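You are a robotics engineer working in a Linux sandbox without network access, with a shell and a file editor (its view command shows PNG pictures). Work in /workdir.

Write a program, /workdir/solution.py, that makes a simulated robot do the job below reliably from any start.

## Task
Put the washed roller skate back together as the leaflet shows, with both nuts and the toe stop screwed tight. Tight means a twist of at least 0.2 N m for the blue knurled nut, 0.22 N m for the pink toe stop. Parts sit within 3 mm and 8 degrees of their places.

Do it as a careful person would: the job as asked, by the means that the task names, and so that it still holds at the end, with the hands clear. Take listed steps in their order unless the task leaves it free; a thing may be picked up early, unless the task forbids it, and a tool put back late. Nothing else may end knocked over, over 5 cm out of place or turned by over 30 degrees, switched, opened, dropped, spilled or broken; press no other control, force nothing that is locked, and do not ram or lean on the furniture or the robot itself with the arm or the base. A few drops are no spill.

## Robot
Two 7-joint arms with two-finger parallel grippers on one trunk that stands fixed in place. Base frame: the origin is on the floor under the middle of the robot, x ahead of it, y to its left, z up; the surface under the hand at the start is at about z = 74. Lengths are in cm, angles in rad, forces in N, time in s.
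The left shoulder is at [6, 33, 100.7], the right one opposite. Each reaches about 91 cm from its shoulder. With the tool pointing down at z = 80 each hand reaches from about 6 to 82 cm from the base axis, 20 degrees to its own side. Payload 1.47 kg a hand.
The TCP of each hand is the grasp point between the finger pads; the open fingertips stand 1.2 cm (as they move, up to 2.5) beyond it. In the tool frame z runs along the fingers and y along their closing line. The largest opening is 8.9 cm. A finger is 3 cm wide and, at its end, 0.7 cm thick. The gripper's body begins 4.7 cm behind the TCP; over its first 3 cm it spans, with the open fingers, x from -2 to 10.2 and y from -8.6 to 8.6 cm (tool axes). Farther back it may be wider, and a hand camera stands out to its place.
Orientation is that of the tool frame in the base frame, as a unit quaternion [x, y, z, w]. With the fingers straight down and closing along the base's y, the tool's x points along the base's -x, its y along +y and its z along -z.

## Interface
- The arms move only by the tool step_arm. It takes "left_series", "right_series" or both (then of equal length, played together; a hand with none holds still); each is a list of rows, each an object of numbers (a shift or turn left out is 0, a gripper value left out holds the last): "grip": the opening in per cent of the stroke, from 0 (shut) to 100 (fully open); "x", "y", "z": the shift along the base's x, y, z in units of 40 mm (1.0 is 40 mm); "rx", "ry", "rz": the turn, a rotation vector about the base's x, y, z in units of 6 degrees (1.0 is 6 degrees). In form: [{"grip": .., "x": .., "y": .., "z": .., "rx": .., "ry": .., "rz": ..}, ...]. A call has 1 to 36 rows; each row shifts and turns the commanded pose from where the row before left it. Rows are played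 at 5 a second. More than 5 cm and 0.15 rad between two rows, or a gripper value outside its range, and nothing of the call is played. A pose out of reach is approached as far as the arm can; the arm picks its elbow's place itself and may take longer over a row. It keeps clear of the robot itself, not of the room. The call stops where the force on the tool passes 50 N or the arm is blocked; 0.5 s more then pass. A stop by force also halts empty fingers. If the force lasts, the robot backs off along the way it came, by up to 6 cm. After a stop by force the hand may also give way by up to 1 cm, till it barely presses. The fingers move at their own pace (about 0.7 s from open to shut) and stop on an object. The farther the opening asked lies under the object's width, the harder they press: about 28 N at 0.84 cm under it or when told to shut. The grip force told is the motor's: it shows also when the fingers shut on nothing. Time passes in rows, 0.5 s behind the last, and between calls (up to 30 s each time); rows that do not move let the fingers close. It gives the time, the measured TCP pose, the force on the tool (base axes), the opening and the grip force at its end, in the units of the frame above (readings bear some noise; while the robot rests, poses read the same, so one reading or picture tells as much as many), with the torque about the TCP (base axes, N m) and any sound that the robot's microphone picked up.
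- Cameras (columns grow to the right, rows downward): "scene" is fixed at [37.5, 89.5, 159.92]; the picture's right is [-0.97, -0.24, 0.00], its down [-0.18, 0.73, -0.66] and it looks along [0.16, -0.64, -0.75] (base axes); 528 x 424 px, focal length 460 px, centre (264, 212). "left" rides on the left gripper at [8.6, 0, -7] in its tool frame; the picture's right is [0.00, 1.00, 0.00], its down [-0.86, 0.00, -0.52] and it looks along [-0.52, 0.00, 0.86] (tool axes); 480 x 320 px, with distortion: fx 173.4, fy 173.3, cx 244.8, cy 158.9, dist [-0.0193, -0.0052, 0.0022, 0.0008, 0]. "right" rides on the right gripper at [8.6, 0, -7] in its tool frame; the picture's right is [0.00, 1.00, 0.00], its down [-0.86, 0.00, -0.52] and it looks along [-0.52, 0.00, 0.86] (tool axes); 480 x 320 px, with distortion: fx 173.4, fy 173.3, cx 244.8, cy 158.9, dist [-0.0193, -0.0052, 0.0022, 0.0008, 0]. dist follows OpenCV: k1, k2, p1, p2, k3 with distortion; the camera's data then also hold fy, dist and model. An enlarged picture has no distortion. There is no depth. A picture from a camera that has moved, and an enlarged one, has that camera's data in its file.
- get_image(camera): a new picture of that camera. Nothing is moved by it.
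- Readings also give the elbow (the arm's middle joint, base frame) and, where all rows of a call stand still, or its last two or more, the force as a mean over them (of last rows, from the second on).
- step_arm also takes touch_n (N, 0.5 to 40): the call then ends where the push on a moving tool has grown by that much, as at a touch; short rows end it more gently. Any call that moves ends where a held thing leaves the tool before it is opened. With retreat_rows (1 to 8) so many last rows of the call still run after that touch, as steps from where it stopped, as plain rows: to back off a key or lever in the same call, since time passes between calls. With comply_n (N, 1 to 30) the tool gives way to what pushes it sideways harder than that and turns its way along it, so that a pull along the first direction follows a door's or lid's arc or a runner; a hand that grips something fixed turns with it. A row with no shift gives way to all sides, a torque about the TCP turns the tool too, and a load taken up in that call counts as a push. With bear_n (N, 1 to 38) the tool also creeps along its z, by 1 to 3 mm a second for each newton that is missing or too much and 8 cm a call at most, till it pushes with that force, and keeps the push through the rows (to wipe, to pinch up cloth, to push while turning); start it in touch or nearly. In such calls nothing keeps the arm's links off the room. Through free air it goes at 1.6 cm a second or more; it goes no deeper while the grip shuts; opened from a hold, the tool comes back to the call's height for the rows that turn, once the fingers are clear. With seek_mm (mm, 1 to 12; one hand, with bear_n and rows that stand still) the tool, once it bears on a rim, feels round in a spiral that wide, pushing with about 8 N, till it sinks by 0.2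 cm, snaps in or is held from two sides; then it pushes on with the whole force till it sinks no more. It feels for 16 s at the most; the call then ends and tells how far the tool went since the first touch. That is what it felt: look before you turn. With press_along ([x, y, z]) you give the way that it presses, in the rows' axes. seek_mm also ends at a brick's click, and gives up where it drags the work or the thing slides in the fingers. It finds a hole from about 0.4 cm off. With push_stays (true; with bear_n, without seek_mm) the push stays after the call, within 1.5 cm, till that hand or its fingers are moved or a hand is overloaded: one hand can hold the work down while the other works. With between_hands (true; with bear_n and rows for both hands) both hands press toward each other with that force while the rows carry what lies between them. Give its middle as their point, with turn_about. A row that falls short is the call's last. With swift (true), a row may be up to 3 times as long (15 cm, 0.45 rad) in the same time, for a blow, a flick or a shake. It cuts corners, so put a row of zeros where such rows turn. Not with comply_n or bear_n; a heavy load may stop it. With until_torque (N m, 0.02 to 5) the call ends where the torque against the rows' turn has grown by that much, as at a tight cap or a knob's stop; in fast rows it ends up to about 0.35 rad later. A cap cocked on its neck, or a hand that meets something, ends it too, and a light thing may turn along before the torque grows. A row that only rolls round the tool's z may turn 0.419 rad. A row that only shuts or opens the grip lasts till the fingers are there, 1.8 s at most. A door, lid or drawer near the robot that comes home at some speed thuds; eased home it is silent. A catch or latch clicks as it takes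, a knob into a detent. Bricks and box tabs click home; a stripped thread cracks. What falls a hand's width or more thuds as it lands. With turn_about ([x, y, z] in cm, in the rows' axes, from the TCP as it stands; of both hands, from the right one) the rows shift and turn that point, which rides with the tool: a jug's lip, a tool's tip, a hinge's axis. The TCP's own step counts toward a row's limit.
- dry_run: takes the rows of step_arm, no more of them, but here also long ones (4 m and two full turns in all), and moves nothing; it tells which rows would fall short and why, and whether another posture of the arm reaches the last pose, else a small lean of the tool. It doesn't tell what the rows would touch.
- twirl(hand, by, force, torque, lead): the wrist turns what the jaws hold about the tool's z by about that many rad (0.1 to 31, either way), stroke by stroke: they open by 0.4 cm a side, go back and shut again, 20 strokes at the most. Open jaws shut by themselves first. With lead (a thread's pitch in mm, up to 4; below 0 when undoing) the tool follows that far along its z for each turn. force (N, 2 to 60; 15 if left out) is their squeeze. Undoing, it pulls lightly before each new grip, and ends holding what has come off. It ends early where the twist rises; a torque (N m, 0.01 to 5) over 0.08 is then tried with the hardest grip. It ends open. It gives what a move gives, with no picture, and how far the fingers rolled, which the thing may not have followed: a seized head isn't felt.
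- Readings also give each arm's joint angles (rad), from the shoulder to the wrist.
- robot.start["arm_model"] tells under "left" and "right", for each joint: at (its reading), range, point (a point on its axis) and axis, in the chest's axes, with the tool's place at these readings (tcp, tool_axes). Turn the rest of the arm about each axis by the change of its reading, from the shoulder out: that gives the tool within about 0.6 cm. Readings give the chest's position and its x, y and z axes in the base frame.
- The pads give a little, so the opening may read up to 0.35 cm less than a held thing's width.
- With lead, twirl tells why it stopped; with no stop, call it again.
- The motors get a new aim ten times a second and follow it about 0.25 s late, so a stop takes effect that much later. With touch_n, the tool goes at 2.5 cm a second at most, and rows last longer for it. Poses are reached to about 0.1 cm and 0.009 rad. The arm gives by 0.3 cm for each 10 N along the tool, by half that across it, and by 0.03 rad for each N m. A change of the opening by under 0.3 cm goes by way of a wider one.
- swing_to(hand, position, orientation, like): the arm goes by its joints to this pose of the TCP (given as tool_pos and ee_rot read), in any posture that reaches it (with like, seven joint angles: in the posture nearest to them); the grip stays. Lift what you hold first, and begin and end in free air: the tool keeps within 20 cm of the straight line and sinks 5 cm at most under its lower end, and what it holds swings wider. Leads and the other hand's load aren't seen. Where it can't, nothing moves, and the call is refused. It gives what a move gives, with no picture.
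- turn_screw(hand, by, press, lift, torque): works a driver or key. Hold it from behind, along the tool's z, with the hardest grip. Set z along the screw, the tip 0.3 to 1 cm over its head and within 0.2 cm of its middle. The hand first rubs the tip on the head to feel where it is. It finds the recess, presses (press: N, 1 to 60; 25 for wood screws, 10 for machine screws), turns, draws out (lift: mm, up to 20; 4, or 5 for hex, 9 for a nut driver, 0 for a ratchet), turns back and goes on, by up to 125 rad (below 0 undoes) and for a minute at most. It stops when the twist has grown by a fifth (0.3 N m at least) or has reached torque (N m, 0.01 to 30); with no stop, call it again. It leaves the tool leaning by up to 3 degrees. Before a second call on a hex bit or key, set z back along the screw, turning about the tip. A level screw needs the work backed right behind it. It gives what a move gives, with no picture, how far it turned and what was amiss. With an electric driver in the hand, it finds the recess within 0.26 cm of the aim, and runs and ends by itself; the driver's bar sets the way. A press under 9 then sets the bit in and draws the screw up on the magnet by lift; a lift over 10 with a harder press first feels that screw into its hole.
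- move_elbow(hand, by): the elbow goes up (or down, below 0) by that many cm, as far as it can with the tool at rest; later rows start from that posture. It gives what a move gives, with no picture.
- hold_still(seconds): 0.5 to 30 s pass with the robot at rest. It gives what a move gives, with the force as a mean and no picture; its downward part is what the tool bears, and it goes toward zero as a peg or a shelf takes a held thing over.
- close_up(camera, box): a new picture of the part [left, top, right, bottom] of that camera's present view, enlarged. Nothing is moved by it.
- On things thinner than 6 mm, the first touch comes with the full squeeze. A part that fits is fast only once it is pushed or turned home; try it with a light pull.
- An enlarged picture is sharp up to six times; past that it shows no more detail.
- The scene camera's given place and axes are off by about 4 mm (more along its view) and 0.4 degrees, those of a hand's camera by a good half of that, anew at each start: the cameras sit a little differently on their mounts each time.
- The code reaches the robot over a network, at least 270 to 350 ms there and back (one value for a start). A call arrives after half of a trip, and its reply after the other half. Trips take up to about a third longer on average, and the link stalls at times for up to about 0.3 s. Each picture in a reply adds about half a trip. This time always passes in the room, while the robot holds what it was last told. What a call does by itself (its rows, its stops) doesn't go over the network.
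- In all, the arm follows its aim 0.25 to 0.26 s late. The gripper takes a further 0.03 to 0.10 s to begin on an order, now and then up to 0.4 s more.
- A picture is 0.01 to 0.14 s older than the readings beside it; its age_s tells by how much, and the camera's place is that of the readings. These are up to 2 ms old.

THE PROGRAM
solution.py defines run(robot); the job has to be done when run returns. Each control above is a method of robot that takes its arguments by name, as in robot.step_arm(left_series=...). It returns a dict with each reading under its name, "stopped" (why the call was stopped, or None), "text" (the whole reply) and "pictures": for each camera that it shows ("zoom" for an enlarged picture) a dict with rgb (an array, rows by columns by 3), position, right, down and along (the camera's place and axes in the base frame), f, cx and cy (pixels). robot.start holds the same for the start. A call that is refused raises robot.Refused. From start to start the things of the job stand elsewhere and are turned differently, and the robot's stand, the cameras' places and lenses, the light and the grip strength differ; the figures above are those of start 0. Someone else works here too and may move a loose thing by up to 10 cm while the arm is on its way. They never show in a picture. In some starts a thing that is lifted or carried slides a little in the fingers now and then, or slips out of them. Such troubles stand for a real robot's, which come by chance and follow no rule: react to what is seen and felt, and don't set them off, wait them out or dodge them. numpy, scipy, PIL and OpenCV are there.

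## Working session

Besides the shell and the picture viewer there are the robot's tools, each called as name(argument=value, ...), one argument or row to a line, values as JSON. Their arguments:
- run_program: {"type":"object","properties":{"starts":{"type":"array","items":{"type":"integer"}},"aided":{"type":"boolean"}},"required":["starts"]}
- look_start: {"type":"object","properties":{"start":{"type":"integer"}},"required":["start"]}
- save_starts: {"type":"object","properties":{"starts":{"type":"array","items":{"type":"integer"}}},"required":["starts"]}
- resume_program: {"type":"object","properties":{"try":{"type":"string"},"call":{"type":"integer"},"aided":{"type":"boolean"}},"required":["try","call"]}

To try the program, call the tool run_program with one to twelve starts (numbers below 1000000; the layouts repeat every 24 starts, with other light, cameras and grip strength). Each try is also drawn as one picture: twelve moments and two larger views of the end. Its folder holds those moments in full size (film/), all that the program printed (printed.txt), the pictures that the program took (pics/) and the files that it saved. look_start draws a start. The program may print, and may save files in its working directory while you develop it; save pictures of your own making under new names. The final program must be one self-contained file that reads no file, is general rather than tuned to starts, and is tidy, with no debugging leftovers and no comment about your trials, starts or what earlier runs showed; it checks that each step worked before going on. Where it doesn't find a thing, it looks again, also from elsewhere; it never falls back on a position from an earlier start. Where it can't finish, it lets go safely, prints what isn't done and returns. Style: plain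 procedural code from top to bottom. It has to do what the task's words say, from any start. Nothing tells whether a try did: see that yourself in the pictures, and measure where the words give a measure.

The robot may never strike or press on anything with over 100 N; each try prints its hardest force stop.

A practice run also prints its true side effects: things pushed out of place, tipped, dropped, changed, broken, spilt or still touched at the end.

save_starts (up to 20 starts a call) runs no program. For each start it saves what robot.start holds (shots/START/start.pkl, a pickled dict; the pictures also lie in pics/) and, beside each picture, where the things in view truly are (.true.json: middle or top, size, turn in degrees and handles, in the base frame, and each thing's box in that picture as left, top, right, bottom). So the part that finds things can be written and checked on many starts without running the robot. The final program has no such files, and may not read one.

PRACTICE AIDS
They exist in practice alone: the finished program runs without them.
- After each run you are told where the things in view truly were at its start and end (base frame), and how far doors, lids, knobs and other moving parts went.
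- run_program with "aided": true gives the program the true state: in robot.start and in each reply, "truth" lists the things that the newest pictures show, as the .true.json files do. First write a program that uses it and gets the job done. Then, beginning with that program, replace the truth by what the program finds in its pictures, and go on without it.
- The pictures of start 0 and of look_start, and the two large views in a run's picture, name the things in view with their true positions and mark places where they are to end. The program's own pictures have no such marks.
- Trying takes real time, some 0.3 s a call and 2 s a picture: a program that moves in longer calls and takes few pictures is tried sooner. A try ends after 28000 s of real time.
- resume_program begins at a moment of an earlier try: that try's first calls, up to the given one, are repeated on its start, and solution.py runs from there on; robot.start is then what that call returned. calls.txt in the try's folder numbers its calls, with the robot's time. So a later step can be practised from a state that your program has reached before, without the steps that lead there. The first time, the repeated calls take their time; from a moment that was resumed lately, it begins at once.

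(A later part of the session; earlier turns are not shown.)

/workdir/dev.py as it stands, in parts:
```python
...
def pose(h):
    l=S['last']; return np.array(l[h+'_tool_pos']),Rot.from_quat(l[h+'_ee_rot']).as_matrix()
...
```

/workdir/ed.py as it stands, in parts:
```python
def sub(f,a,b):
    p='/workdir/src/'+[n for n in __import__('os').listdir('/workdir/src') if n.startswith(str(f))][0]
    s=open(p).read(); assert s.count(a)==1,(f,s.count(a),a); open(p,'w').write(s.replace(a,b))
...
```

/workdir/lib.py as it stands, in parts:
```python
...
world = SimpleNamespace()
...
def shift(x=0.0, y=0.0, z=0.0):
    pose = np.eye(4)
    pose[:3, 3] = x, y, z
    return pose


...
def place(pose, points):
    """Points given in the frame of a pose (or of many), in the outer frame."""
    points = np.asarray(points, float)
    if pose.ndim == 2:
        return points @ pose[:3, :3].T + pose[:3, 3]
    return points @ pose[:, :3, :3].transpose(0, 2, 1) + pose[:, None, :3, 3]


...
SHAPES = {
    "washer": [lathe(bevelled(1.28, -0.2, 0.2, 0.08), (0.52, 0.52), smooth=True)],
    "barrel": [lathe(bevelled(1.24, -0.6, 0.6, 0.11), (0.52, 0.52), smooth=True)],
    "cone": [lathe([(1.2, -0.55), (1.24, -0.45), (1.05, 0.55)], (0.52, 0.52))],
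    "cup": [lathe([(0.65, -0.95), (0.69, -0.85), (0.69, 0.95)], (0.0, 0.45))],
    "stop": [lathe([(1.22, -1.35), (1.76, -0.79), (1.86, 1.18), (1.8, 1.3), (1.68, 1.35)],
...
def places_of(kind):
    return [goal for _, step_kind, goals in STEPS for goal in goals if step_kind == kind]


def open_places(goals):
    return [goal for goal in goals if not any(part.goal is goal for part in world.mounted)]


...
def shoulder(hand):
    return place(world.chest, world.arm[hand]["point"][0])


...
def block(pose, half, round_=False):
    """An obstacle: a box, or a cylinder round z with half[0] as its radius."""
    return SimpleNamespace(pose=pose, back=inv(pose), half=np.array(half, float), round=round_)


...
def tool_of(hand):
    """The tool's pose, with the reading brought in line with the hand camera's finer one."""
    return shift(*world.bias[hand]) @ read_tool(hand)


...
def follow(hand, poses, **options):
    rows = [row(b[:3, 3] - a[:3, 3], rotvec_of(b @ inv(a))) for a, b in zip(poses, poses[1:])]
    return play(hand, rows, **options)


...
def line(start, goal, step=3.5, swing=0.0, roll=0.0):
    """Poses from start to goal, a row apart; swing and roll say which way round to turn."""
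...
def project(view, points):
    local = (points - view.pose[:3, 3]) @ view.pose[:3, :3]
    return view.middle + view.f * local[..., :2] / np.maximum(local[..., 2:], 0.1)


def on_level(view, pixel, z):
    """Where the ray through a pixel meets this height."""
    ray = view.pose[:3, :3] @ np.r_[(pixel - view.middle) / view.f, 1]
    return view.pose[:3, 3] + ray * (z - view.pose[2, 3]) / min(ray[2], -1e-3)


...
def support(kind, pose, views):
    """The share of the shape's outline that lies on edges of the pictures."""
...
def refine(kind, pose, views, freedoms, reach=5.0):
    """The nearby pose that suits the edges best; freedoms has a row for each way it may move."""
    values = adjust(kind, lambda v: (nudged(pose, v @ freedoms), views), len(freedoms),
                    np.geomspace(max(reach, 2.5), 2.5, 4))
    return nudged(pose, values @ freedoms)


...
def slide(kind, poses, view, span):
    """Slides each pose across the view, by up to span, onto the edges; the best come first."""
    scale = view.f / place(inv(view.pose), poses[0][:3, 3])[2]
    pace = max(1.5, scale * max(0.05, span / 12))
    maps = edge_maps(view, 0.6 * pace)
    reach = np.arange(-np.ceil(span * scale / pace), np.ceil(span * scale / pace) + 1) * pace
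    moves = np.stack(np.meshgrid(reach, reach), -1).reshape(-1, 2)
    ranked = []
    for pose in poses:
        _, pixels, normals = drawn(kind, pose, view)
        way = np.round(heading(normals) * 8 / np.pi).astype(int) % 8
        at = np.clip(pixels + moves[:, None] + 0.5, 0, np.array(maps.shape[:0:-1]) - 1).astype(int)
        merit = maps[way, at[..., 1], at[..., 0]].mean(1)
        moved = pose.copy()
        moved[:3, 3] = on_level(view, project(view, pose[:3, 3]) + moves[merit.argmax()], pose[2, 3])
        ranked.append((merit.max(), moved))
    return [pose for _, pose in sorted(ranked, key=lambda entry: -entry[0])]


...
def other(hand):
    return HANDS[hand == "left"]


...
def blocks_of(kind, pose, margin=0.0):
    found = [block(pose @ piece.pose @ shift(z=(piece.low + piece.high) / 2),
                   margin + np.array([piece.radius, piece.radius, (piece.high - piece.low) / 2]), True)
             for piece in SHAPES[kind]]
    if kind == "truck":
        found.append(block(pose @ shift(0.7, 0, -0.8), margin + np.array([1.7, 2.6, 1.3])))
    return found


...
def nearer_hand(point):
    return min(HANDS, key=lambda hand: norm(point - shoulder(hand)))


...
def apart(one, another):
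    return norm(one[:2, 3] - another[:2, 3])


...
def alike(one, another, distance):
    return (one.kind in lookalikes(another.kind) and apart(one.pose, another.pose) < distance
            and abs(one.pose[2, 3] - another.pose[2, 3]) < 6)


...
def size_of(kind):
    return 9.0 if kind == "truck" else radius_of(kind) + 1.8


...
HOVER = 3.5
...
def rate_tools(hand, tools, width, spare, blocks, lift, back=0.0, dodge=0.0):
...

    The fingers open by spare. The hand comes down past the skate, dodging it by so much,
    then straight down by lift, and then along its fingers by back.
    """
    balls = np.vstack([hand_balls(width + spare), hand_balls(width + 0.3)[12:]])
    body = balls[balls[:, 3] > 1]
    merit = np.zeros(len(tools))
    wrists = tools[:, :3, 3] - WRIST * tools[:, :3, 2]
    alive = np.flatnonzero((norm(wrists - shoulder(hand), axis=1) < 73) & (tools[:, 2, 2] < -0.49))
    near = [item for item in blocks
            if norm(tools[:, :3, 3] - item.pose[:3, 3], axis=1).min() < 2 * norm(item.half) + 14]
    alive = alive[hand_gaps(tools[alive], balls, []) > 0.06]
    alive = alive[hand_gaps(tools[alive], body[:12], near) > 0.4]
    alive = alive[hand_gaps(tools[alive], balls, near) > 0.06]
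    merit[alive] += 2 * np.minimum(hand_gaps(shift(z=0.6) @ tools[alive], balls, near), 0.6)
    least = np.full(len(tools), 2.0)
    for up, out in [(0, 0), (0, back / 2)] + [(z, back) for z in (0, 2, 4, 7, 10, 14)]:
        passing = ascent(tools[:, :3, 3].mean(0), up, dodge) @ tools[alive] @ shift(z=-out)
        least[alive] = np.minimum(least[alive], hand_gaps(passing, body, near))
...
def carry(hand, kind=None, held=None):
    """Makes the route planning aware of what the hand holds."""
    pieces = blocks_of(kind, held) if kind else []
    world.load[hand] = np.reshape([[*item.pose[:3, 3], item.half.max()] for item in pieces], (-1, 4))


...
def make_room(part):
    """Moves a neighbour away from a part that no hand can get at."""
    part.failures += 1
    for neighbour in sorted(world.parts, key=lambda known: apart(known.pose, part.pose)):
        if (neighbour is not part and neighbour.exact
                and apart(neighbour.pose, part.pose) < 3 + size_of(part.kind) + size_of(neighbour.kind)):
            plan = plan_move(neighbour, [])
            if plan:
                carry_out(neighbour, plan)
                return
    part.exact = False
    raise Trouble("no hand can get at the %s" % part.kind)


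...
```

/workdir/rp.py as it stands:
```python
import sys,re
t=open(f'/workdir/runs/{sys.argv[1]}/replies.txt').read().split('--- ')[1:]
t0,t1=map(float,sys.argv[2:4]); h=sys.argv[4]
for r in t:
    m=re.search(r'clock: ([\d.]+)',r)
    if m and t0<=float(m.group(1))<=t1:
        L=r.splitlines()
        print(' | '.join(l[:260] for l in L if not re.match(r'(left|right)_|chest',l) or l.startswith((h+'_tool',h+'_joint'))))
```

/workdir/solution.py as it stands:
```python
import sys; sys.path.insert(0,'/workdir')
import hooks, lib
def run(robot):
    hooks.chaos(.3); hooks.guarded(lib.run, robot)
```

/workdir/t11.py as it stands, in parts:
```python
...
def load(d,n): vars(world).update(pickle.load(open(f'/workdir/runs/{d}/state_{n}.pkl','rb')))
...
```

View /workdir/v/a.png

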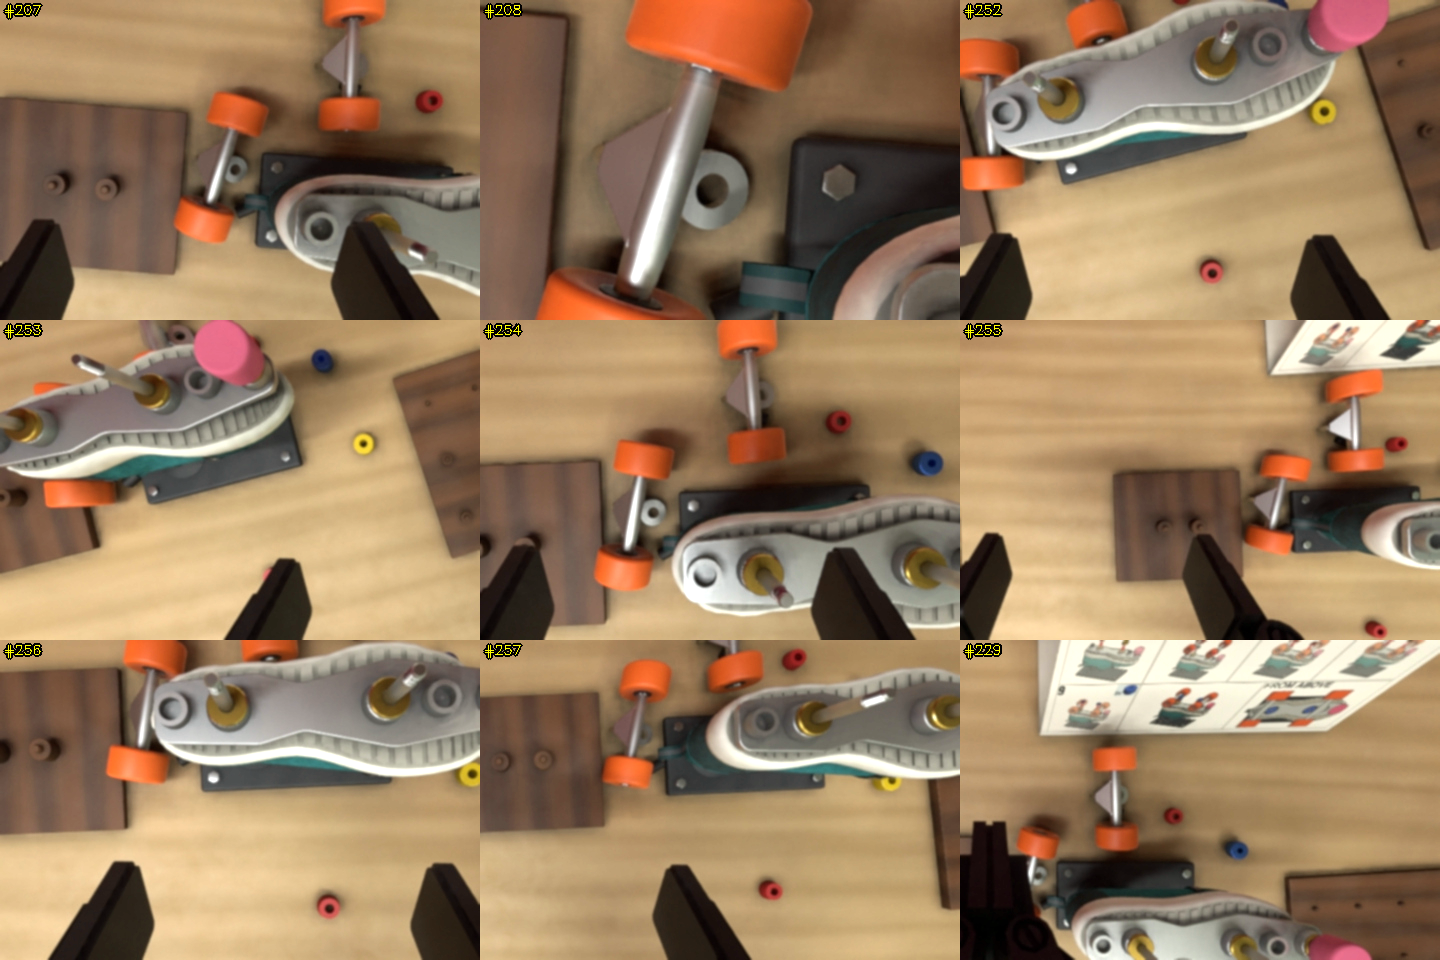

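```bash
cd /workdir && cat final.py ed.py dev_solution.py; grep -l CRASH runs/*/log.txt; python3 final.py /tmp/f.py; awk 'length>100{print FILENAME": "FNR": "$0}' src/*.py | grep -v "note(" 
```

```text
"""lib.py -> solution.py without the logging lines; reports unused names and long lines."""
import re,ast,subprocess,sys
subprocess.run('/workdir/build.sh')
s=open('/workdir/lib.py').read().replace('def note(*words):\n    pass\n\n\n','')
s=''.join(l for l in s.splitlines(True) if not re.match(r'\s*note\(',l) and '.marks' not in l)
t=ast.parse(s); assert 'note(' not in s and '\n\n\n\n' not in s
for w in set(re.findall(r'[A-Za-z_]\w*',' '.join(n.name if isinstance(n,(ast.FunctionDef,ast.ClassDef)) else n.id for n in ast.walk(t) if isinstance(n,(ast.FunctionDef,ast.ClassDef,ast.Name))))):
    if len(re.findall(r'\b'+w+r'\b',s))==1 and w not in dir(__builtins__): print('once:',w)
for f in ast.walk(t):
    if isinstance(f,ast.FunctionDef):
        N=[n for n in ast.walk(f) if isinstance(n,ast.Name)]; used={n.id for n in N if isinstance(n.ctx,ast.Load)}
        u=({n.id for n in N}|{a.arg for a in f.args.args})-used-{'_'}
        if u: print('unused in',f.name,u)
print('long lines:',[i+1 for i,l in enumerate(s.splitlines()) if len(l)>100],'total',s.count('\n'))
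open(sys.argv[1] if sys.argv[1:] else '/workdir/solution.py','w').write(s)
def sub(f,a,b):
    p='/workdir/src/'+[n for n in __import__('os').listdir('/workdir/src') if n.startswith(str(f))][0]
    s=open(p).read(); assert s.count(a)==1,(f,s.count(a),a); open(p,'w').write(s.replace(a,b))
def fn(f,name,new):
    import re
    p='/workdir/src/'+[n for n in __import__('os').listdir('/workdir/src') if n.startswith(str(f))][0]
    s=open(p).read(); m=re.search(r'^def '+name+r'\(.*?(?=\n\n\n|\Z)',s,re.S|re.M); assert m,name
    open(p,'w').write((s[:m.start()]+new.strip('\n')+s[m.end():]).replace('\n'*6,'\n'*3).rstrip('\n')+'\n')
import sys; sys.path.insert(0,'/workdir')
import hooks, lib
def run(robot):
    hooks.guarded(lib.run, robot)
long lines: [582, 705, 898, 918, 1049, 1290, 1327, 1328, 1491, 1574, 1662, 1690, 1712, 1935, 1947] total 2045
src/30_vision.py: 94:     ends = (np.array([[piece.low + 0.04], [piece.high - 0.04]]) - points[:, 2]) / (rays[:, 2] + 1e-9)
src/30_vision.py: 217:         moved[:3, 3] = on_level(view, project(view, pose[:3, 3]) + moves[merit.argmax()], pose[2, 3])
src/40_survey.py: 189:     skate = max((refine("skate", pose, [view], level) for pose in slide("skate", guesses, view, 2.5)[:4]),
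src/50_parts.py: 5:                    margin + np.array([piece.radius, piece.radius, (piece.high - piece.low) / 2]), True)
src/50_parts.py: 136:             merit = 2 * np.minimum(cv2.filter2D(orange, -1, one), cv2.filter2D(orange, -1, kernel - one))
src/50_parts.py: 379:     return (any(known is not part and known.exact and alike(known, part, 1.0) for known in world.parts)
src/60_plan.py: 11: APPROACHES = [(1.3, HOVER, 0.0, 0.0, 0.0), (1.3, HOVER, 4.5, 0.0, 0.3), (0.7, HOVER, 0.0, 0.13, 1.0),
src/60_plan.py: 12:               (0.7, HOVER, 2.0, 0.065, 1.0), (0.7, 9.0, 2.0, 0.0, 1.3), (0.45, HOVER, 4.5, 0.195, 1.8)]
src/60_plan.py: 175:     takers = {nearer_hand((world.skate @ goal)[:3, 3]) for goal in open_places(places_of(part.kind))}
src/70_act.py: 20:     world.load[hand] = np.reshape([[*item.pose[:3, 3], item.half.max()] for item in pieces], (-1, 4))
src/70_act.py: 114:     follow(hand, line(tool_of(hand), lifted, 0.5) + line(lifted, lifted @ shift(z=-plan.back), 1.2)[1:])
src/70_act.py: 143:     """What it takes to bring the part in the fingers to a pose: a shift of its entry, and a turn."""
src/70_act.py: 166:     """Lowers the part onto its pin or into its socket; says if it came within depth of its place."""
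src/80_steps.py: 72:                 and apart(neighbour.pose, part.pose) < 3 + size_of(part.kind) + size_of(neighbour.kind)):
src/80_steps.py: 84:     wheels = [item for goal in places_of("truck") for item in blocks_of("truck", world.skate @ goal)]
```

```bash
cd /workdir && cp -r src src_v3 && cat > e2.py <<'E'
from ed import *
sub(30,'''    ends = (np.array([[piece.low + 0.04], [piece.high - 0.04]]) - points[:, 2]) / (rays[:, 2] + 1e-9)
''','''    faces = np.array([[piece.low + 0.04], [piece.high - 0.04]])
    ends = (faces - points[:, 2]) / (rays[:, 2] + 1e-9)
''')
sub(30,'''        moved = pose.copy()
        moved[:3, 3] = on_level(view, project(view, pose[:3, 3]) + moves[merit.argmax()], pose[2, 3])
''','''        moved, middle = pose.copy(), project(view, pose[:3, 3]) + moves[merit.argmax()]
        moved[:3, 3] = on_level(view, middle, pose[2, 3])
''')
sub(40,'''    skate = max((refine("skate", pose, [view], level) for pose in slide("skate", guesses, view, 2.5)[:4]),
                key=lambda pose: support("skate", pose, [view]))
''','''    fits = [refine("skate", pose, [view], level) for pose in slide("skate", guesses, view, 2.5)[:4]]
    skate = max(fits, key=lambda pose: support("skate", pose, [view]))
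''')
sub(50,'''    found = [block(pose @ piece.pose @ shift(z=(piece.low + piece.high) / 2),
                   margin + np.array([piece.radius, piece.radius, (piece.high - piece.low) / 2]), True)
             for piece in SHAPES[kind]]
''','''    found = []
    for piece in SHAPES[kind]:
        half = np.array([piece.radius, piece.radius, (piece.high - piece.low) / 2])
        found.append(block(pose @ piece.pose @ shift(z=piece.low + half[2]), half + margin, True))
''')
sub(50,'''            merit = 2 * np.minimum(cv2.filter2D(orange, -1, one), cv2.filter2D(orange, -1, kernel - one))
''','''            merit = 2 * np.minimum(cv2.filter2D(orange, -1, one),
                                   cv2.filter2D(orange, -1, kernel - one))
''')
sub(50,'''    return (any(known is not part and known.exact and alike(known, part, 1.0) for known in world.parts)
''','''    others = [known for known in world.parts if known is not part and known.exact]
    return (any(alike(known, part, 1.0) for known in others)
''')
sub(60,'''APPROACHES = [(1.3, HOVER, 0.0, 0.0, 0.0), (1.3, HOVER, 4.5, 0.0, 0.3), (0.7, HOVER, 0.0, 0.13, 1.0),
              (0.7, HOVER, 2.0, 0.065, 1.0), (0.7, 9.0, 2.0, 0.0, 1.3), (0.45, HOVER, 4.5, 0.195, 1.8)]
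''','''APPROACHES = [(1.3, HOVER, 0.0, 0.0, 0.0), (1.3, HOVER, 4.5, 0.0, 0.3),
              (0.7, HOVER, 0.0, 0.13, 1.0), (0.7, HOVER, 2.0, 0.065, 1.0),
              (0.7, 9.0, 2.0, 0.0, 1.3), (0.45, HOVER, 4.5, 0.195, 1.8)]
''')
sub(60,'''    takers = {nearer_hand((world.skate @ goal)[:3, 3]) for goal in open_places(places_of(part.kind))}
''','''    takers = {nearer_hand((world.skate @ goal)[:3, 3])
              for goal in open_places(places_of(part.kind))}
''')
sub(60,'''    alive = np.flatnonzero((norm(wrists - shoulder(hand), axis=1) < 73) & (tools[:, 2, 2] < -0.49))
''','''    alive = np.flatnonzero((norm(wrists - shoulder(hand), axis=1) < 73) & (tools[:, 2, 2] < -0.49)
                           & (norm((wrists - shoulder(other(hand)))[:, :2], axis=1) > 31))
''')
sub(70,'''    pieces = blocks_of(kind, held) if kind else []
    world.load[hand] = np.reshape([[*item.pose[:3, 3], item.half.max()] for item in pieces], (-1, 4))
''','''    balls = [[*item.pose[:3, 3], item.half.max()] for item in blocks_of(kind, held)] if kind else []
    world.load[hand] = np.reshape(balls, (-1, 4))
''')
sub(70,'''    follow(hand, line(tool_of(hand), lifted, 0.5) + line(lifted, lifted @ shift(z=-plan.back), 1.2)[1:])
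''','''    drawn_back = lifted @ shift(z=-plan.back)
    follow(hand, line(tool_of(hand), lifted, 0.5) + line(lifted, drawn_back, 1.2)[1:])
''')
sub(70,'''What it takes to bring the part in the fingers to a pose: a shift of its entry, and a turn.''','''What brings the part in the fingers to a pose: a shift of its entry, and a turn.''')
sub(70,'''Lowers the part onto its pin or into its socket; says if it came within depth of its place.''','''Lowers the part onto its pin or socket; says if it came within depth of its place.''')
sub(80,'''        if (neighbour is not part and neighbour.exact
                and apart(neighbour.pose, part.pose) < 3 + size_of(part.kind) + size_of(neighbour.kind)):
''','''        close = 3 + size_of(part.kind) + size_of(neighbour.kind)
        if neighbour is not part and neighbour.exact and apart(neighbour.pose, part.pose) < close:
''')
sub(80,'''    wheels = [item for goal in places_of("truck") for item in blocks_of("truck", world.skate @ goal)]
''','''    wheels = [item for goal in places_of("truck")
              for item in blocks_of("truck", world.skate @ goal)]
''')
E
python3 e2.py && python3 final.py /workdir/final_v2.py && cp dev_solution.py solution.py; cat slips.py rep.py
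```

```text
long lines: [] total 2054
import glob,re,sys
for f in sorted(sum([glob.glob(f'runs/{r}_start*/log.txt') for r in sys.argv[1:]],[])):
    L=open(f).read().splitlines()
    R=open(f.replace('log.txt','replies.txt')).read().split('--- ')
    for i,l in enumerate(L):
        if 'TROUBLE' in l and re.search('left the tool|not between|not seen where',l):
            plan=[x for x in L[:i] if 'PLAN' in x][-1]; kind=plan.split()[3]
            g=[x for x in L[:i] if 'gripped' in x]
            nxt=[x for x in L[i:] if 'identify '+kind in x and float(x.split()[-2])>.45][:1]
            t=float(l.split()[0]); hand='left' if ' left ' in plan else 'right'
            r=[x for x in R if 'left the tool' in x and abs(float(re.search(r'clock: (\S+)',x)[1])-t)<4]
            print(f.split('/')[1],int(t),kind,'MOVED' if 'not seen' in l else 'SLIP dt %d'%(t-float(g[-1].split()[0])),re.search(r'\[.*?\]',plan)[0],'at',r and re.search(hand+r'_tool_pos: (.*)',r[0])[1],'->',nxt and re.search(r'\[.*?\] \d+',nxt[0])[0])
import sys,glob,json,re,os
import numpy as np
for d in sorted(glob.glob(f'/workdir/runs/{sys.argv[1]}_start*'),key=lambda d:int(d.split('start')[1])):
    L=open(d+'/log.txt').read().splitlines()
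    print(d.split('/')[-1],'t',L[-1].split()[0],'MB',L[-1].split()[-1],'mounted',sum('MOUNTED' in l for l in L),'seeks',sum(' seek ' in l for l in L),'drops',sum('DROP' in l for l in L),'rests',sum('put down' in l for l in L),'search',sum('SEARCH' in l for l in L),'twirl',[l.split()[3] for l in L if 'twirl' in l and 'rose' in l])
    last=0
    for l in L:
        if '(test)' not in l and l[l.find(' ',6):]!=last and re.search('RETRY|CRASH|AUDIT|PRINT (Stop|Not|stop)',l): print('    ',l[:900 if 'CRASH' in l or 'AUDIT' in l else 110].replace('RETRY ','').replace('do_step ','')); last=l[l.find(' ',6):]
```

run_program(
  starts=[26,27,28,29,30,31,32,33,34,35],
)

```text
start 26: the program ran to its end; ended at 1666 s after 596 calls; force stops 0; side effects: none; picture: runs/030_start26/film.png
truly, at the start (base frame, cm): brass washer middle [43.2, 0.4, 76.0], turned -87.0 degrees; brass washer middle [43.5, -5.7, 76.0], turned -87.0 degrees; brass washer middle [43.8, -11.9, 76.0], turned -87.0 degrees; brass washer middle [44.0, -18.1, 76.0], turned -87.0 degrees; brass washer middle [50.7, 0.8, 76.0], turned -87.0 degrees; pivot cup middle [74.6, 40.5, 74.9], turned -29.0 degrees; yellow barrel cushion middle [63.4, 10.0, 74.6], turned 155.0 degrees; red cone cushion middle [46.1, 10.8, 74.5], turned 171.0 degrees; wheeled truck middle [49.6, 57.8, 76.6], turned -75.0 degrees; pivot cup middle [69.4, 45.3, 74.9], turned 55.0 degrees; yellow barrel cushion middle [53.4, -5.6, 75.6], turned -130.0 degrees; red cone cushion middle [62.5, -1.4, 75.5], turned -149.0 degrees; wheeled truck middle [71.2, 27.5, 76.6], turned -146.0 degrees; blue knurled nut middle [56.8, -18.2, 75.9], turned 21.0 degrees; blue knurled nut middle [69.6, 14.3, 74.9], turned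 126.0 degrees; pink toe stop middle [69.0, -31.2, 75.4], turned -161.0 degrees
truly, at the end (base frame, cm): brass washer middle [58.0, 19.7, 89.1], turned -58.0 degrees; brass washer middle [58.1, 29.9, 89.1], turned -43.0 degrees; brass washer middle [58.0, 19.7, 92.5], turned -141.0 degrees; brass washer middle [58.0, 29.8, 92.5], turned -127.0 degrees; brass washer middle [58.0, 12.2, 89.1], turned -73.0 degrees; yellow barrel cushion middle [58.0, 19.8, 89.9], turned 151.0 degrees; red cone cushion middle [58.0, 29.8, 91.7], turned 163.0 degrees; wheeled truck middle [57.9, 17.9, 92.2], turned -94.0 degrees; pivot cup middle [58.1, 33.5, 89.1], turned 127.0 degrees; yellow barrel cushion middle [57.9, 29.9, 89.9], turned -103.0 degrees; red cone cushion middle [58.0, 19.8, 91.7], turned 144.0 degrees; wheeled truck middle [58.1, 31.7, 92.2], turned 86.0 degrees; blue knurled nut middle [58.0, 19.7, 93.6], turned 10.0 degrees; blue knurled nut middle [58.0, 29.9, 93.6], turned 96.0 degrees; pink toe stop middle [58.0, 12.2, 90.7], turned -130.0 degrees

start 27: the program ran to its end; ended at 1940 s after 740 calls; force stops 0; side effects: none; picture: runs/030_start27/film.png
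truly, at the start (base frame, cm): brass washer middle [41.5, -3.2, 76.0], turned -86.0 degrees; brass washer middle [41.9, -9.4, 76.0], turned -86.0 degrees; brass washer middle [42.3, -15.6, 76.0], turned -86.0 degrees; brass washer middle [42.7, -21.8, 76.0], turned -86.0 degrees; brass washer middle [49.0, -2.7, 76.0], turned -86.0 degrees; pivot cup middle [74.6, 22.4, 74.9], turned -121.0 degrees; yellow barrel cushion middle [58.0, -25.4, 75.2], turned 175.0 degrees; red cone cushion middle [40.3, 22.2, 74.5], turned -178.0 degrees; wheeled truck middle [72.5, 27.2, 76.6], turned 95.0 degrees; pivot cup middle [79.2, 52.7, 74.9], turned 16.0 degrees; yellow barrel cushion middle [53.6, 6.8, 74.6], turned -128.0 degrees; red cone cushion middle [69.7, 17.8, 74.5], turned 177.0 degrees; wheeled truck middle [61.1, 39.1, 76.6], turned 78.0 degrees; blue knurled nut middle [64.9, 9.1, 74.9], turned 49.0 degrees; blue knurled nut middle [47.0, -11.6, 75.9], turned -76.0 degrees; pink toe stop middle [75.6, -9.6, 75.4], turned 44.0 degrees
truly, at the end (base frame, cm): brass washer middle [58.1, 19.8, 89.1], turned -53.0 degrees; brass washer middle [58.0, 29.9, 89.1], turned -37.0 degrees; brass washer middle [58.1, 19.7, 92.5], turned -127.0 degrees; brass washer middle [58.0, 29.9, 92.5], turned -127.0 degrees; brass washer middle [58.0, 12.3, 89.1], turned -54.0 degrees; pivot cup middle [58.1, 33.6, 89.1], turned -82.0 degrees; yellow barrel cushion middle [58.0, 29.9, 89.9], turned 10.0 degrees; red cone cushion middle [58.0, 19.7, 91.7], turned 129.0 degrees; wheeled truck middle [57.9, 17.9, 92.2], turned -95.0 degrees; yellow barrel cushion middle [58.0, 19.7, 89.9], turned 152.0 degrees; red cone cushion middle [57.9, 29.9, 91.7], turned 140.0 degrees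; wheeled truck middle [58.1, 31.8, 92.2], turned 88.0 degrees; blue knurled nut middle [58.0, 29.9, 93.6], turned 24.0 degrees; blue knurled nut middle [58.0, 19.7, 93.6], turned -86.0 degrees; pink toe stop middle [58.0, 12.2, 90.7], turned 60.0 degrees

start 28: the program ran to its end; ended at 1724 s after 653 calls; force stops 0; side effects: none; picture: runs/030_start28/film.png
truly, at the start (base frame, cm): brass washer middle [53.5, -23.7, 76.0], turned -90.0 degrees; brass washer middle [53.5, -29.9, 76.0], turned -90.0 degrees; brass washer middle [53.5, -36.1, 76.0], turned -90.0 degrees; brass washer middle [53.5, -42.3, 76.0], turned -90.0 degrees; brass washer middle [61.0, -23.7, 76.0], turned -90.0 degrees; pivot cup middle [45.1, 13.6, 74.9], turned 42.0 degrees; yellow barrel cushion middle [64.2, -40.2, 75.6], turned 90.0 degrees; red cone cushion middle [33.8, -46.1, 74.5], turned -50.0 degrees; wheeled truck middle [58.1, 38.6, 77.0], turned 101.0 degrees; pivot cup middle [47.2, 4.5, 74.9], turned 27.0 degrees; yellow barrel cushion middle [74.5, -9.6, 74.6], turned -112.0 degrees; red cone cushion middle [44.5, -22.6, 74.5], turned 77.0 degrees; wheeled truck middle [42.4, -7.4, 76.6], turned -2.0 degrees; blue knurled nut middle [85.2, -20.2, 74.9], turned 3.0 degrees; blue knurled nut middle [51.2, -15.4, 74.9], turned -10.0 degrees; pink toe stop middle [66.7, -26.6, 76.3], turned -15.0 degrees
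truly, at the end (base frame, cm): brass washer middle [57.9, -5.3, 89.1], turned -93.0 degrees; brass washer middle [58.0, 4.9, 89.1], turned -91.0 degrees; brass washer middle [58.0, 4.9, 92.5], turned -8.0 degrees; brass washer middle [58.0, -5.4, 92.5], turned 9.0 degrees; brass washer middle [57.9, -12.8, 89.1], turned -92.0 degrees; yellow barrel cushion middle [58.0, -5.3, 89.9], turned 85.0 degrees; red cone cushion middle [58.0, 4.9, 91.7], turned 9.0 degrees; wheeled truck middle [58.1, 6.7, 92.2], turned 86.0 degrees; yellow barrel cushion middle [58.0, 4.8, 89.9], turned -115.0 degrees; red cone cushion middle [58.1, -5.2, 91.7], turned 43.0 degrees; wheeled truck middle [57.9, -7.2, 92.2], turned -94.0 degrees; blue knurled nut middle [58.0, 4.9, 93.6], turned 34.0 degrees; blue knurled nut middle [58.0, -5.3, 93.6], turned 153.0 degrees; pink toe stop middle [58.0, -12.8, 90.7], turned -26.0 degrees

start 29: the program ran to its end; ended at 1895 s after 682 calls; force stops 0; side effects: none; picture: runs/030_start29/film.png
truly, at the start (base frame, cm): brass washer middle [49.6, -2.8, 76.0], turned -99.0 degrees; brass washer middle [48.6, -8.9, 76.0], turned -99.0 degrees; brass washer middle [47.7, -15.0, 76.0], turned -99.0 degrees; brass washer middle [46.7, -21.2, 76.0], turned -99.0 degrees; brass washer middle [57.0, -4.0, 76.0], turned -99.0 degrees; yellow barrel cushion middle [69.2, 16.4, 74.6], turned -168.0 degrees; red cone cushion middle [43.5, -9.7, 75.3], turned -107.0 degrees; wheeled truck middle [47.8, 57.0, 76.7], turned 8.0 degrees; pivot cup middle [71.4, 42.4, 74.9], turned -152.0 degrees; yellow barrel cushion middle [54.0, 0.8, 75.1], turned -84.0 degrees; red cone cushion middle [66.3, 5.7, 74.5], turned -100.0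 degrees; wheeled truck middle [38.0, 25.1, 76.6], turned -128.0 degrees; blue knurled nut middle [75.5, 5.8, 74.9], turned 85.0 degrees; blue knurled nut middle [60.8, -4.8, 75.9], turned 81.0 degrees; pink toe stop middle [61.3, -38.2, 75.4], turned -137.0 degrees
truly, at the end (base frame, cm): brass washer middle [58.0, 19.9, 89.1], turned -99.0 degrees; brass washer middle [58.1, 9.8, 89.1], turned -70.0 degrees; brass washer middle [57.9, 9.8, 92.5], turned -152.0 degrees; brass washer middle [58.0, 19.9, 92.5], turned -137.0 degrees; brass washer middle [58.0, 2.2, 89.1], turned 49.0 degrees; yellow barrel cushion middle [58.0, 19.9, 89.9], turned -126.0 degrees; red cone cushion middle [57.9, 19.9, 91.7], turned 152.0 degrees; wheeled truck middle [57.9, 8.0, 92.2], turned -94.0 degrees; yellow barrel cushion middle [57.9, 9.7, 89.9], turned -17.0 degrees; red cone cushion middle [58.0, 9.8, 91.7], turned 52.0 degrees; wheeled truck middle [58.2, 21.7, 92.2], turned 88.0 degrees; blue knurled nut middle [58.0, 9.7, 93.6], turned 36.0 degrees; blue knurled nut middle [58.0, 19.9, 93.6], turned -25.0 degrees; pink toe stop middle [58.0, 2.2, 90.7], turned -127.0 degrees

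start 30: the program ran to its end; ended at 1821 s after 708 calls; force stops 0; side effects: none; picture: runs/030_start30/film.png
truly, at the start (base frame, cm): brass washer middle [58.5, -33.7, 76.0], turned -90.0 degrees; brass washer middle [58.5, -39.9, 76.0], turned -90.0 degrees; brass washer middle [58.5, -46.1, 76.0], turned -90.0 degrees; brass washer middle [58.5, -52.3, 76.0], turned -90.0 degrees; brass washer middle [66.0, -33.7, 76.0], turned -90.0 degrees; pivot cup middle [72.5, -1.4, 74.9], turned -50.0 degrees; yellow barrel cushion middle [62.9, -64.3, 74.6], turned 53.0 degrees; red cone cushion middle [44.5, -38.0, 74.5], turned 71.0 degrees; wheeled truck middle [70.5, 26.5, 77.6], turned 60.0 degrees; pivot cup middle [63.3, 2.9, 74.9], turned -154.0 degrees; yellow barrel cushion middle [73.7, -26.6, 74.6], turned 177.0 degrees; red cone cushion middle [63.3, -38.7, 75.5], turned -88.0 degrees; wheeled truck middle [75.5, -13.3, 76.6], turned -134.0 degrees; blue knurled nut middle [67.9, -60.2, 74.9], turned 41.0 degrees; blue knurled nut middle [54.8, -34.7, 75.9], turned 88.0 degrees; pink toe stop middle [48.4, -27.8, 75.4], turned -155.0 degrees
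truly, at the end (base frame, cm): brass washer middle [63.0, -5.1, 89.1], turned -18.0 degrees; brass washer middle [63.0, -15.3, 89.1], turned -31.0 degrees; brass washer middle [63.0, -15.3, 92.5], turned 52.0 degrees; brass washer middle [63.0, -5.1, 92.5], turned 82.0 degrees; brass washer middle [62.9, -22.8, 89.1], turned -75.0 degrees; pivot cup middle [62.9, -18.9, 89.1], turned -55.0 degrees; yellow barrel cushion middle [63.0, -15.3, 89.9], turned 141.0 degrees; red cone cushion middle [63.0, -5.2, 91.7], turned 154.0 degrees; wheeled truck middle [63.1, -3.3, 92.2], turned 85.0 degrees; yellow barrel cushion middle [63.0, -5.0, 89.9], turned -123.0 degrees; red cone cushion middle [63.0, -15.4, 91.7], turned -60.0 degrees; wheeled truck middle [62.8, -17.1, 92.2], turned -93.0 degrees; blue knurled nut middle [63.0, -5.1, 93.6], turned -106.0 degrees; blue knurled nut middle [63.0, -15.3, 93.6], turned 70.0 degrees; pink toe stop middle [63.0, -22.8, 90.7], turned -160.0 degrees

start 31: the program ran to its end; ended at 1896 s after 680 calls; force stops 0; side effects: none; picture: runs/030_start31/film.png
truly, at the start (base frame, cm): brass washer middle [49.0, -11.3, 76.0], turned -96.0 degrees; brass washer middle [48.4, -17.4, 76.0], turned -96.0 degrees; brass washer middle [47.8, -23.6, 76.0], turned -96.0 degrees; brass washer middle [47.2, -29.8, 76.0], turned -96.0 degrees; brass washer middle [56.5, -12.0, 76.0], turned -96.0 degrees; pivot cup middle [77.4, -6.7, 74.9], turned -164.0 degrees; yellow barrel cushion middle [64.8, -31.8, 75.6], turned 14.0 degrees; red cone cushion middle [53.7, -43.9, 74.5], turned 136.0 degrees; wheeled truck middle [64.4, 48.6, 76.6], turned -128.0 degrees; yellow barrel cushion middle [81.0, -26.4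, 74.6], turned -83.0 degrees; red cone cushion middle [76.0, -1.7, 74.5], turned -60.0 degrees; wheeled truck middle [76.4, 11.1, 76.6], turned -163.0 degrees; blue knurled nut middle [54.6, -32.8, 75.9], turned -100.0 degrees; blue knurled nut middle [42.2, -16.1, 75.2], turned 90.0 degrees; pink toe stop middle [75.8, -22.2, 75.4], turned 90.0 degrees; parts board middle [55.6, -21.3, 75.1], turned -96.0 degrees
truly, at the end (base frame, cm): brass washer middle [63.1, 9.9, 89.1], turned -67.0 degrees; brass washer middle [63.0, -0.3, 89.1], turned -67.0 degrees; brass washer middle [63.0, -0.3, 92.5], turned -136.0 degrees; brass washer middle [63.1, 9.9, 92.5], turned 44.0 degrees; brass washer middle [63.1, -7.9, 89.1], turned -50.0 degrees; yellow barrel cushion middle [63.0, -0.3, 89.9], turned 25.0 degrees; red cone cushion middle [62.9, 9.9, 91.7], turned 169.0 degrees; wheeled truck middle [63.0, -2.1, 92.2], turned -95.0 degrees; pivot cup middle [62.9, -3.9, 89.1], turned 157.0 degrees; red cone cushion middle [63.0, -0.3, 91.7], turned 38.0 degrees; wheeled truck middle [63.2, 11.8, 92.2], turned 87.0 degrees; blue knurled nut middle [63.0, -0.3, 93.6], turned -103.0 degrees; blue knurled nut middle [63.0, 9.9, 93.6], turned -52.0 degrees; pink toe stop middle [63.0, -7.8, 90.7], turned 83.0 degrees

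start 32: the program ran to its end; ended at 1877 s after 737 calls; force stops 0; side effects: none; picture: runs/030_start32/film.png
truly, at the start (base frame, cm): brass washer middle [53.4, -6.9, 76.0], turned -90.0 degrees; brass washer middle [53.4, -13.1, 76.0], turned -90.0 degrees; brass washer middle [53.5, -19.3, 76.0], turned -90.0 degrees; brass washer middle [53.5, -25.5, 76.0], turned -90.0 degrees; brass washer middle [60.9, -6.8, 76.0], turned -90.0 degrees; pivot cup middle [60.5, 43.0, 74.9], turned -135.0 degrees; yellow barrel cushion middle [37.0, -9.3, 74.6], turned 149.0 degrees; red cone cushion middle [48.1, 13.6, 74.5], turned 52.0 degrees; wheeled truck middle [44.8, 40.3, 78.2], turned 112.0 degrees; pivot cup middle [69.8, 12.4, 74.9], turned 122.0 degrees; yellow barrel cushion middle [53.6, -29.6, 75.1], turned -180.0 degrees; red cone cushion middle [64.2, -11.6, 75.5], turned -51.0 degrees; wheeled truck middle [64.5, 27.1, 76.6], turned 5.0 degrees; blue knurled nut middle [47.9, -21.9, 75.2], turned 112.0 degrees; blue knurled nut middle [31.7, 2.0, 74.9], turned -89.0 degrees; pink toe stop middle [78.4, -19.5, 75.4], turned -29.0 degrees
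truly, at the end (base frame, cm): brass washer middle [58.0, 20.0, 89.1], turned -57.0 degrees; brass washer middle [58.0, 9.8, 89.1], turned -59.0 degrees; brass washer middle [58.0, 9.8, 92.5], turned -134.0 degrees; brass washer middle [57.9, 19.9, 92.5], turned 39.0 degrees; brass washer middle [57.9, 2.3, 89.1], turned -105.0 degrees; yellow barrel cushion middle [57.9, 19.9, 89.9], turned -165.0 degrees; red cone cushion middle [57.9, 19.9, 91.7], turned 123.0 degrees; wheeled truck middle [57.9, 7.9, 92.2], turned -95.0 degrees; yellow barrel cushion middle [58.0, 9.7, 89.9], turned -20.0 degrees; red cone cushion middle [58.0, 9.8, 91.7], turned 4.0 degrees; wheeled truck middle [58.1, 21.7, 92.2], turned 87.0 degrees; blue knurled nut middle [58.0, 9.7, 93.6], turned -162.0 degrees; blue knurled nut middle [58.0, 19.9, 93.6], turned -93.0 degrees; pink toe stop middle [58.0, 2.2, 90.7], turned -35.0 degrees

start 33: the program ran to its end; ended at 1926 s after 693 calls; force stops 0; side effects: none; picture: runs/030_start33/film.png
truly, at the start (base frame, cm): brass washer middle [53.5, -8.7, 76.0], turned -90.0 degrees; brass washer middle [53.5, -14.9, 76.0], turned -90.0 degrees; brass washer middle [53.5, -21.1, 76.0], turned -90.0 degrees; brass washer middle [53.5, -27.3, 76.0], turned -90.0 degrees; brass washer middle [61.0, -8.7, 76.0], turned -90.0 degrees; pivot cup middle [49.3, 8.8, 74.9], turned 35.0 degrees; yellow barrel cushion middle [41.1, 17.4, 74.6], turned 167.0 degrees; red cone cushion middle [43.5, -4.9, 74.5], turned -119.0 degrees; wheeled truck middle [68.4, 24.9, 76.8], turned -59.0 degrees; pivot cup middle [72.8, 37.2, 74.9], turned 22.0 degrees; yellow barrel cushion middle [33.6, -8.9, 74.6], turned 55.0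 degrees; red cone cushion middle [48.3, 1.2, 74.5], turned -77.0 degrees; wheeled truck middle [55.9, 40.4, 77.6], turned -62.0 degrees; blue knurled nut middle [60.3, -0.5, 74.9], turned -144.0 degrees; blue knurled nut middle [67.6, -34.7, 74.9], turned 15.0 degrees; pink toe stop middle [67.6, 1.2, 75.4], turned -56.0 degrees
truly, at the end (base frame, cm): brass washer middle [58.0, 19.9, 89.1], turned -59.0 degrees; brass washer middle [58.0, 9.8, 89.1], turned -62.0 degrees; brass washer middle [58.0, 9.8, 92.5], turned -28.0 degrees; brass washer middle [57.9, 19.9, 92.5], turned 45.0 degrees; brass washer middle [58.0, 2.2, 89.1], turned -105.0 degrees; pivot cup middle [58.1, 23.5, 89.1], turned -177.0 degrees; yellow barrel cushion middle [58.0, 19.9, 89.9], turned -179.0 degrees; red cone cushion middle [57.9, 19.9, 91.7], turned -103.0 degrees; wheeled truck middle [58.2, 21.8, 92.2], turned 87.0 degrees; yellow barrel cushion middle [58.0, 9.8, 89.9], turned 88.0 degrees; red cone cushion middle [58.0, 9.7, 91.7], turned 22.0 degrees; wheeled truck middle [57.9, 7.9, 92.2], turned -95.0 degrees; blue knurled nut middle [58.0, 9.7, 93.6], turned 77.0 degrees; blue knurled nut middle [58.0, 19.9, 93.6], turned 102.0 degrees; pink toe stop middle [58.0, 2.2, 90.7], turned 25.0 degrees

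start 34: the program ran to its end; ended at 1922 s after 711 calls; force stops 0; side effects: none; picture: runs/030_start34/film.png
truly, at the start (base frame, cm): brass washer middle [52.2, -19.8, 76.0], turned -111.0 degrees; brass washer middle [50.0, -25.6, 76.0], turned -111.0 degrees; brass washer middle [47.7, -31.3, 76.0], turned -111.0 degrees; brass washer middle [45.5, -37.1, 76.0], turned -111.0 degrees; brass washer middle [59.2, -22.5, 76.0], turned -111.0 degrees; pivot cup middle [72.3, -12.5, 74.9], turned 24.0 degrees; yellow barrel cushion middle [85.0, -29.2, 74.6], turned -41.0 degrees; red cone cushion middle [77.2, -46.8, 74.5], turned 156.0 degrees; wheeled truck middle [44.9, 29.6, 77.0], turned 140.0 degrees; pivot cup middle [67.3, 40.0, 74.9], turned 180.0 degrees; yellow barrel cushion middle [66.7, -8.3, 74.6], turned 9.0 degrees; red cone cushion middle [79.1, -19.5, 74.5], turned -40.0 degrees; wheeled truck middle [42.3, 0.1, 76.6], turned 29.0 degrees; blue knurled nut middle [84.9, -17.8, 74.9], turned 39.0 degrees; blue knurled nut middle [59.2, -45.5, 75.9], turned -105.0 degrees; pink toe stop middle [44.2, -20.1, 75.7], turned 71.0 degrees
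truly, at the end (base frame, cm): brass washer middle [58.1, -7.7, 89.1], turned -117.0 degrees; brass washer middle [58.0, -0.2, 89.1], turned -122.0 degrees; brass washer middle [58.0, -0.4, 92.5], turned -30.0 degrees; brass washer middle [58.0, 9.9, 92.5], turned -26.0 degrees; brass washer middle [58.0, 10.0, 89.1], turned -113.0 degrees; pivot cup middle [57.9, -3.9, 89.1], turned 90.0 degrees; yellow barrel cushion middle [58.0, 9.9, 89.9], turned -10.0 degrees; red cone cushion middle [57.9, 9.9, 91.7], turned -101.0 degrees; wheeled truck middle [57.9, -2.1, 92.2], turned -95.0 degrees; pivot cup middle [58.1, 13.5, 89.1], turned 89.0 degrees; yellow barrel cushion middle [57.9, -0.3, 89.9], turned 65.0 degrees; red cone cushion middle [58.1, -0.3, 91.7], turned 27.0 degrees; wheeled truck middle [58.1, 11.7, 92.2], turned 86.0 degrees; blue knurled nut middle [58.0, 9.9, 93.6], turned 70.0 degrees; blue knurled nut middle [58.0, -0.3, 93.6], turned -96.0 degrees; pink toe stop middle [58.0, -7.8, 90.7], turned 158.0 degrees

start 35: the program ran to its end; ended at 1989 s after 679 calls; force stops 0; side effects: none; picture: runs/030_start35/film.png
truly, at the start (base frame, cm): brass washer middle [53.5, -8.7, 76.0], turned -90.0 degrees; brass washer middle [53.5, -14.9, 76.0], turned -90.0 degrees; brass washer middle [53.5, -21.1, 76.0], turned -90.0 degrees; brass washer middle [53.5, -27.3, 76.0], turned -90.0 degrees; brass washer middle [61.0, -8.7, 76.0], turned -90.0 degrees; pivot cup middle [44.3, 9.8, 74.9], turned 97.0 degrees; yellow barrel cushion middle [66.1, -32.9, 74.6], turned -34.0 degrees; red cone cushion middle [66.7, 0.9, 74.5], turned -30.0 degrees; wheeled truck middle [38.4, 19.1, 76.6], turned 111.0 degrees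; pivot cup middle [73.6, 51.6, 74.9], turned -37.0 degrees; yellow barrel cushion middle [72.3, 9.4, 74.6], turned -134.0 degrees; red cone cushion middle [52.3, 8.9, 75.2], turned 86.0 degrees; wheeled truck middle [47.2, 33.1, 76.8], turned 92.0 degrees; blue knurled nut middle [73.5, 26.0, 74.9], turned 69.0 degrees; blue knurled nut middle [82.5, -22.0, 74.9], turned -104.0 degrees; pink toe stop middle [72.4, -15.0, 76.3], turned -47.0 degrees
truly, at the end (base frame, cm): brass washer middle [58.0, 19.9, 89.1], turned -59.0 degrees; brass washer middle [57.9, 9.7, 89.1], turned -59.0 degrees; brass washer middle [58.1, 9.8, 92.5], turned -29.0 degrees; brass washer middle [58.0, 20.0, 92.5], turned 46.0 degrees; brass washer middle [58.1, 2.3, 89.1], turned -75.0 degrees; yellow barrel cushion middle [58.0, 9.7, 89.9], turned -66.0 degrees; red cone cushion middle [57.9, 20.0, 91.7], turned -23.0 degrees; wheeled truck middle [57.9, 8.0, 92.2], turned -94.0 degrees; yellow barrel cushion middle [58.0, 19.9, 89.9], turned -135.0 degrees; red cone cushion middle [58.1, 9.7, 91.7], turned 156.0 degrees; wheeled truck middle [58.1, 21.8, 92.2], turned 87.0 degrees; blue knurled nut middle [58.0, 19.9, 93.6], turned -63.0 degrees; blue knurled nut middle [58.0, 9.7, 93.6], turned 167.0 degrees; pink toe stop middle [58.0, 2.2, 90.7], turned -53.0 degrees
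```

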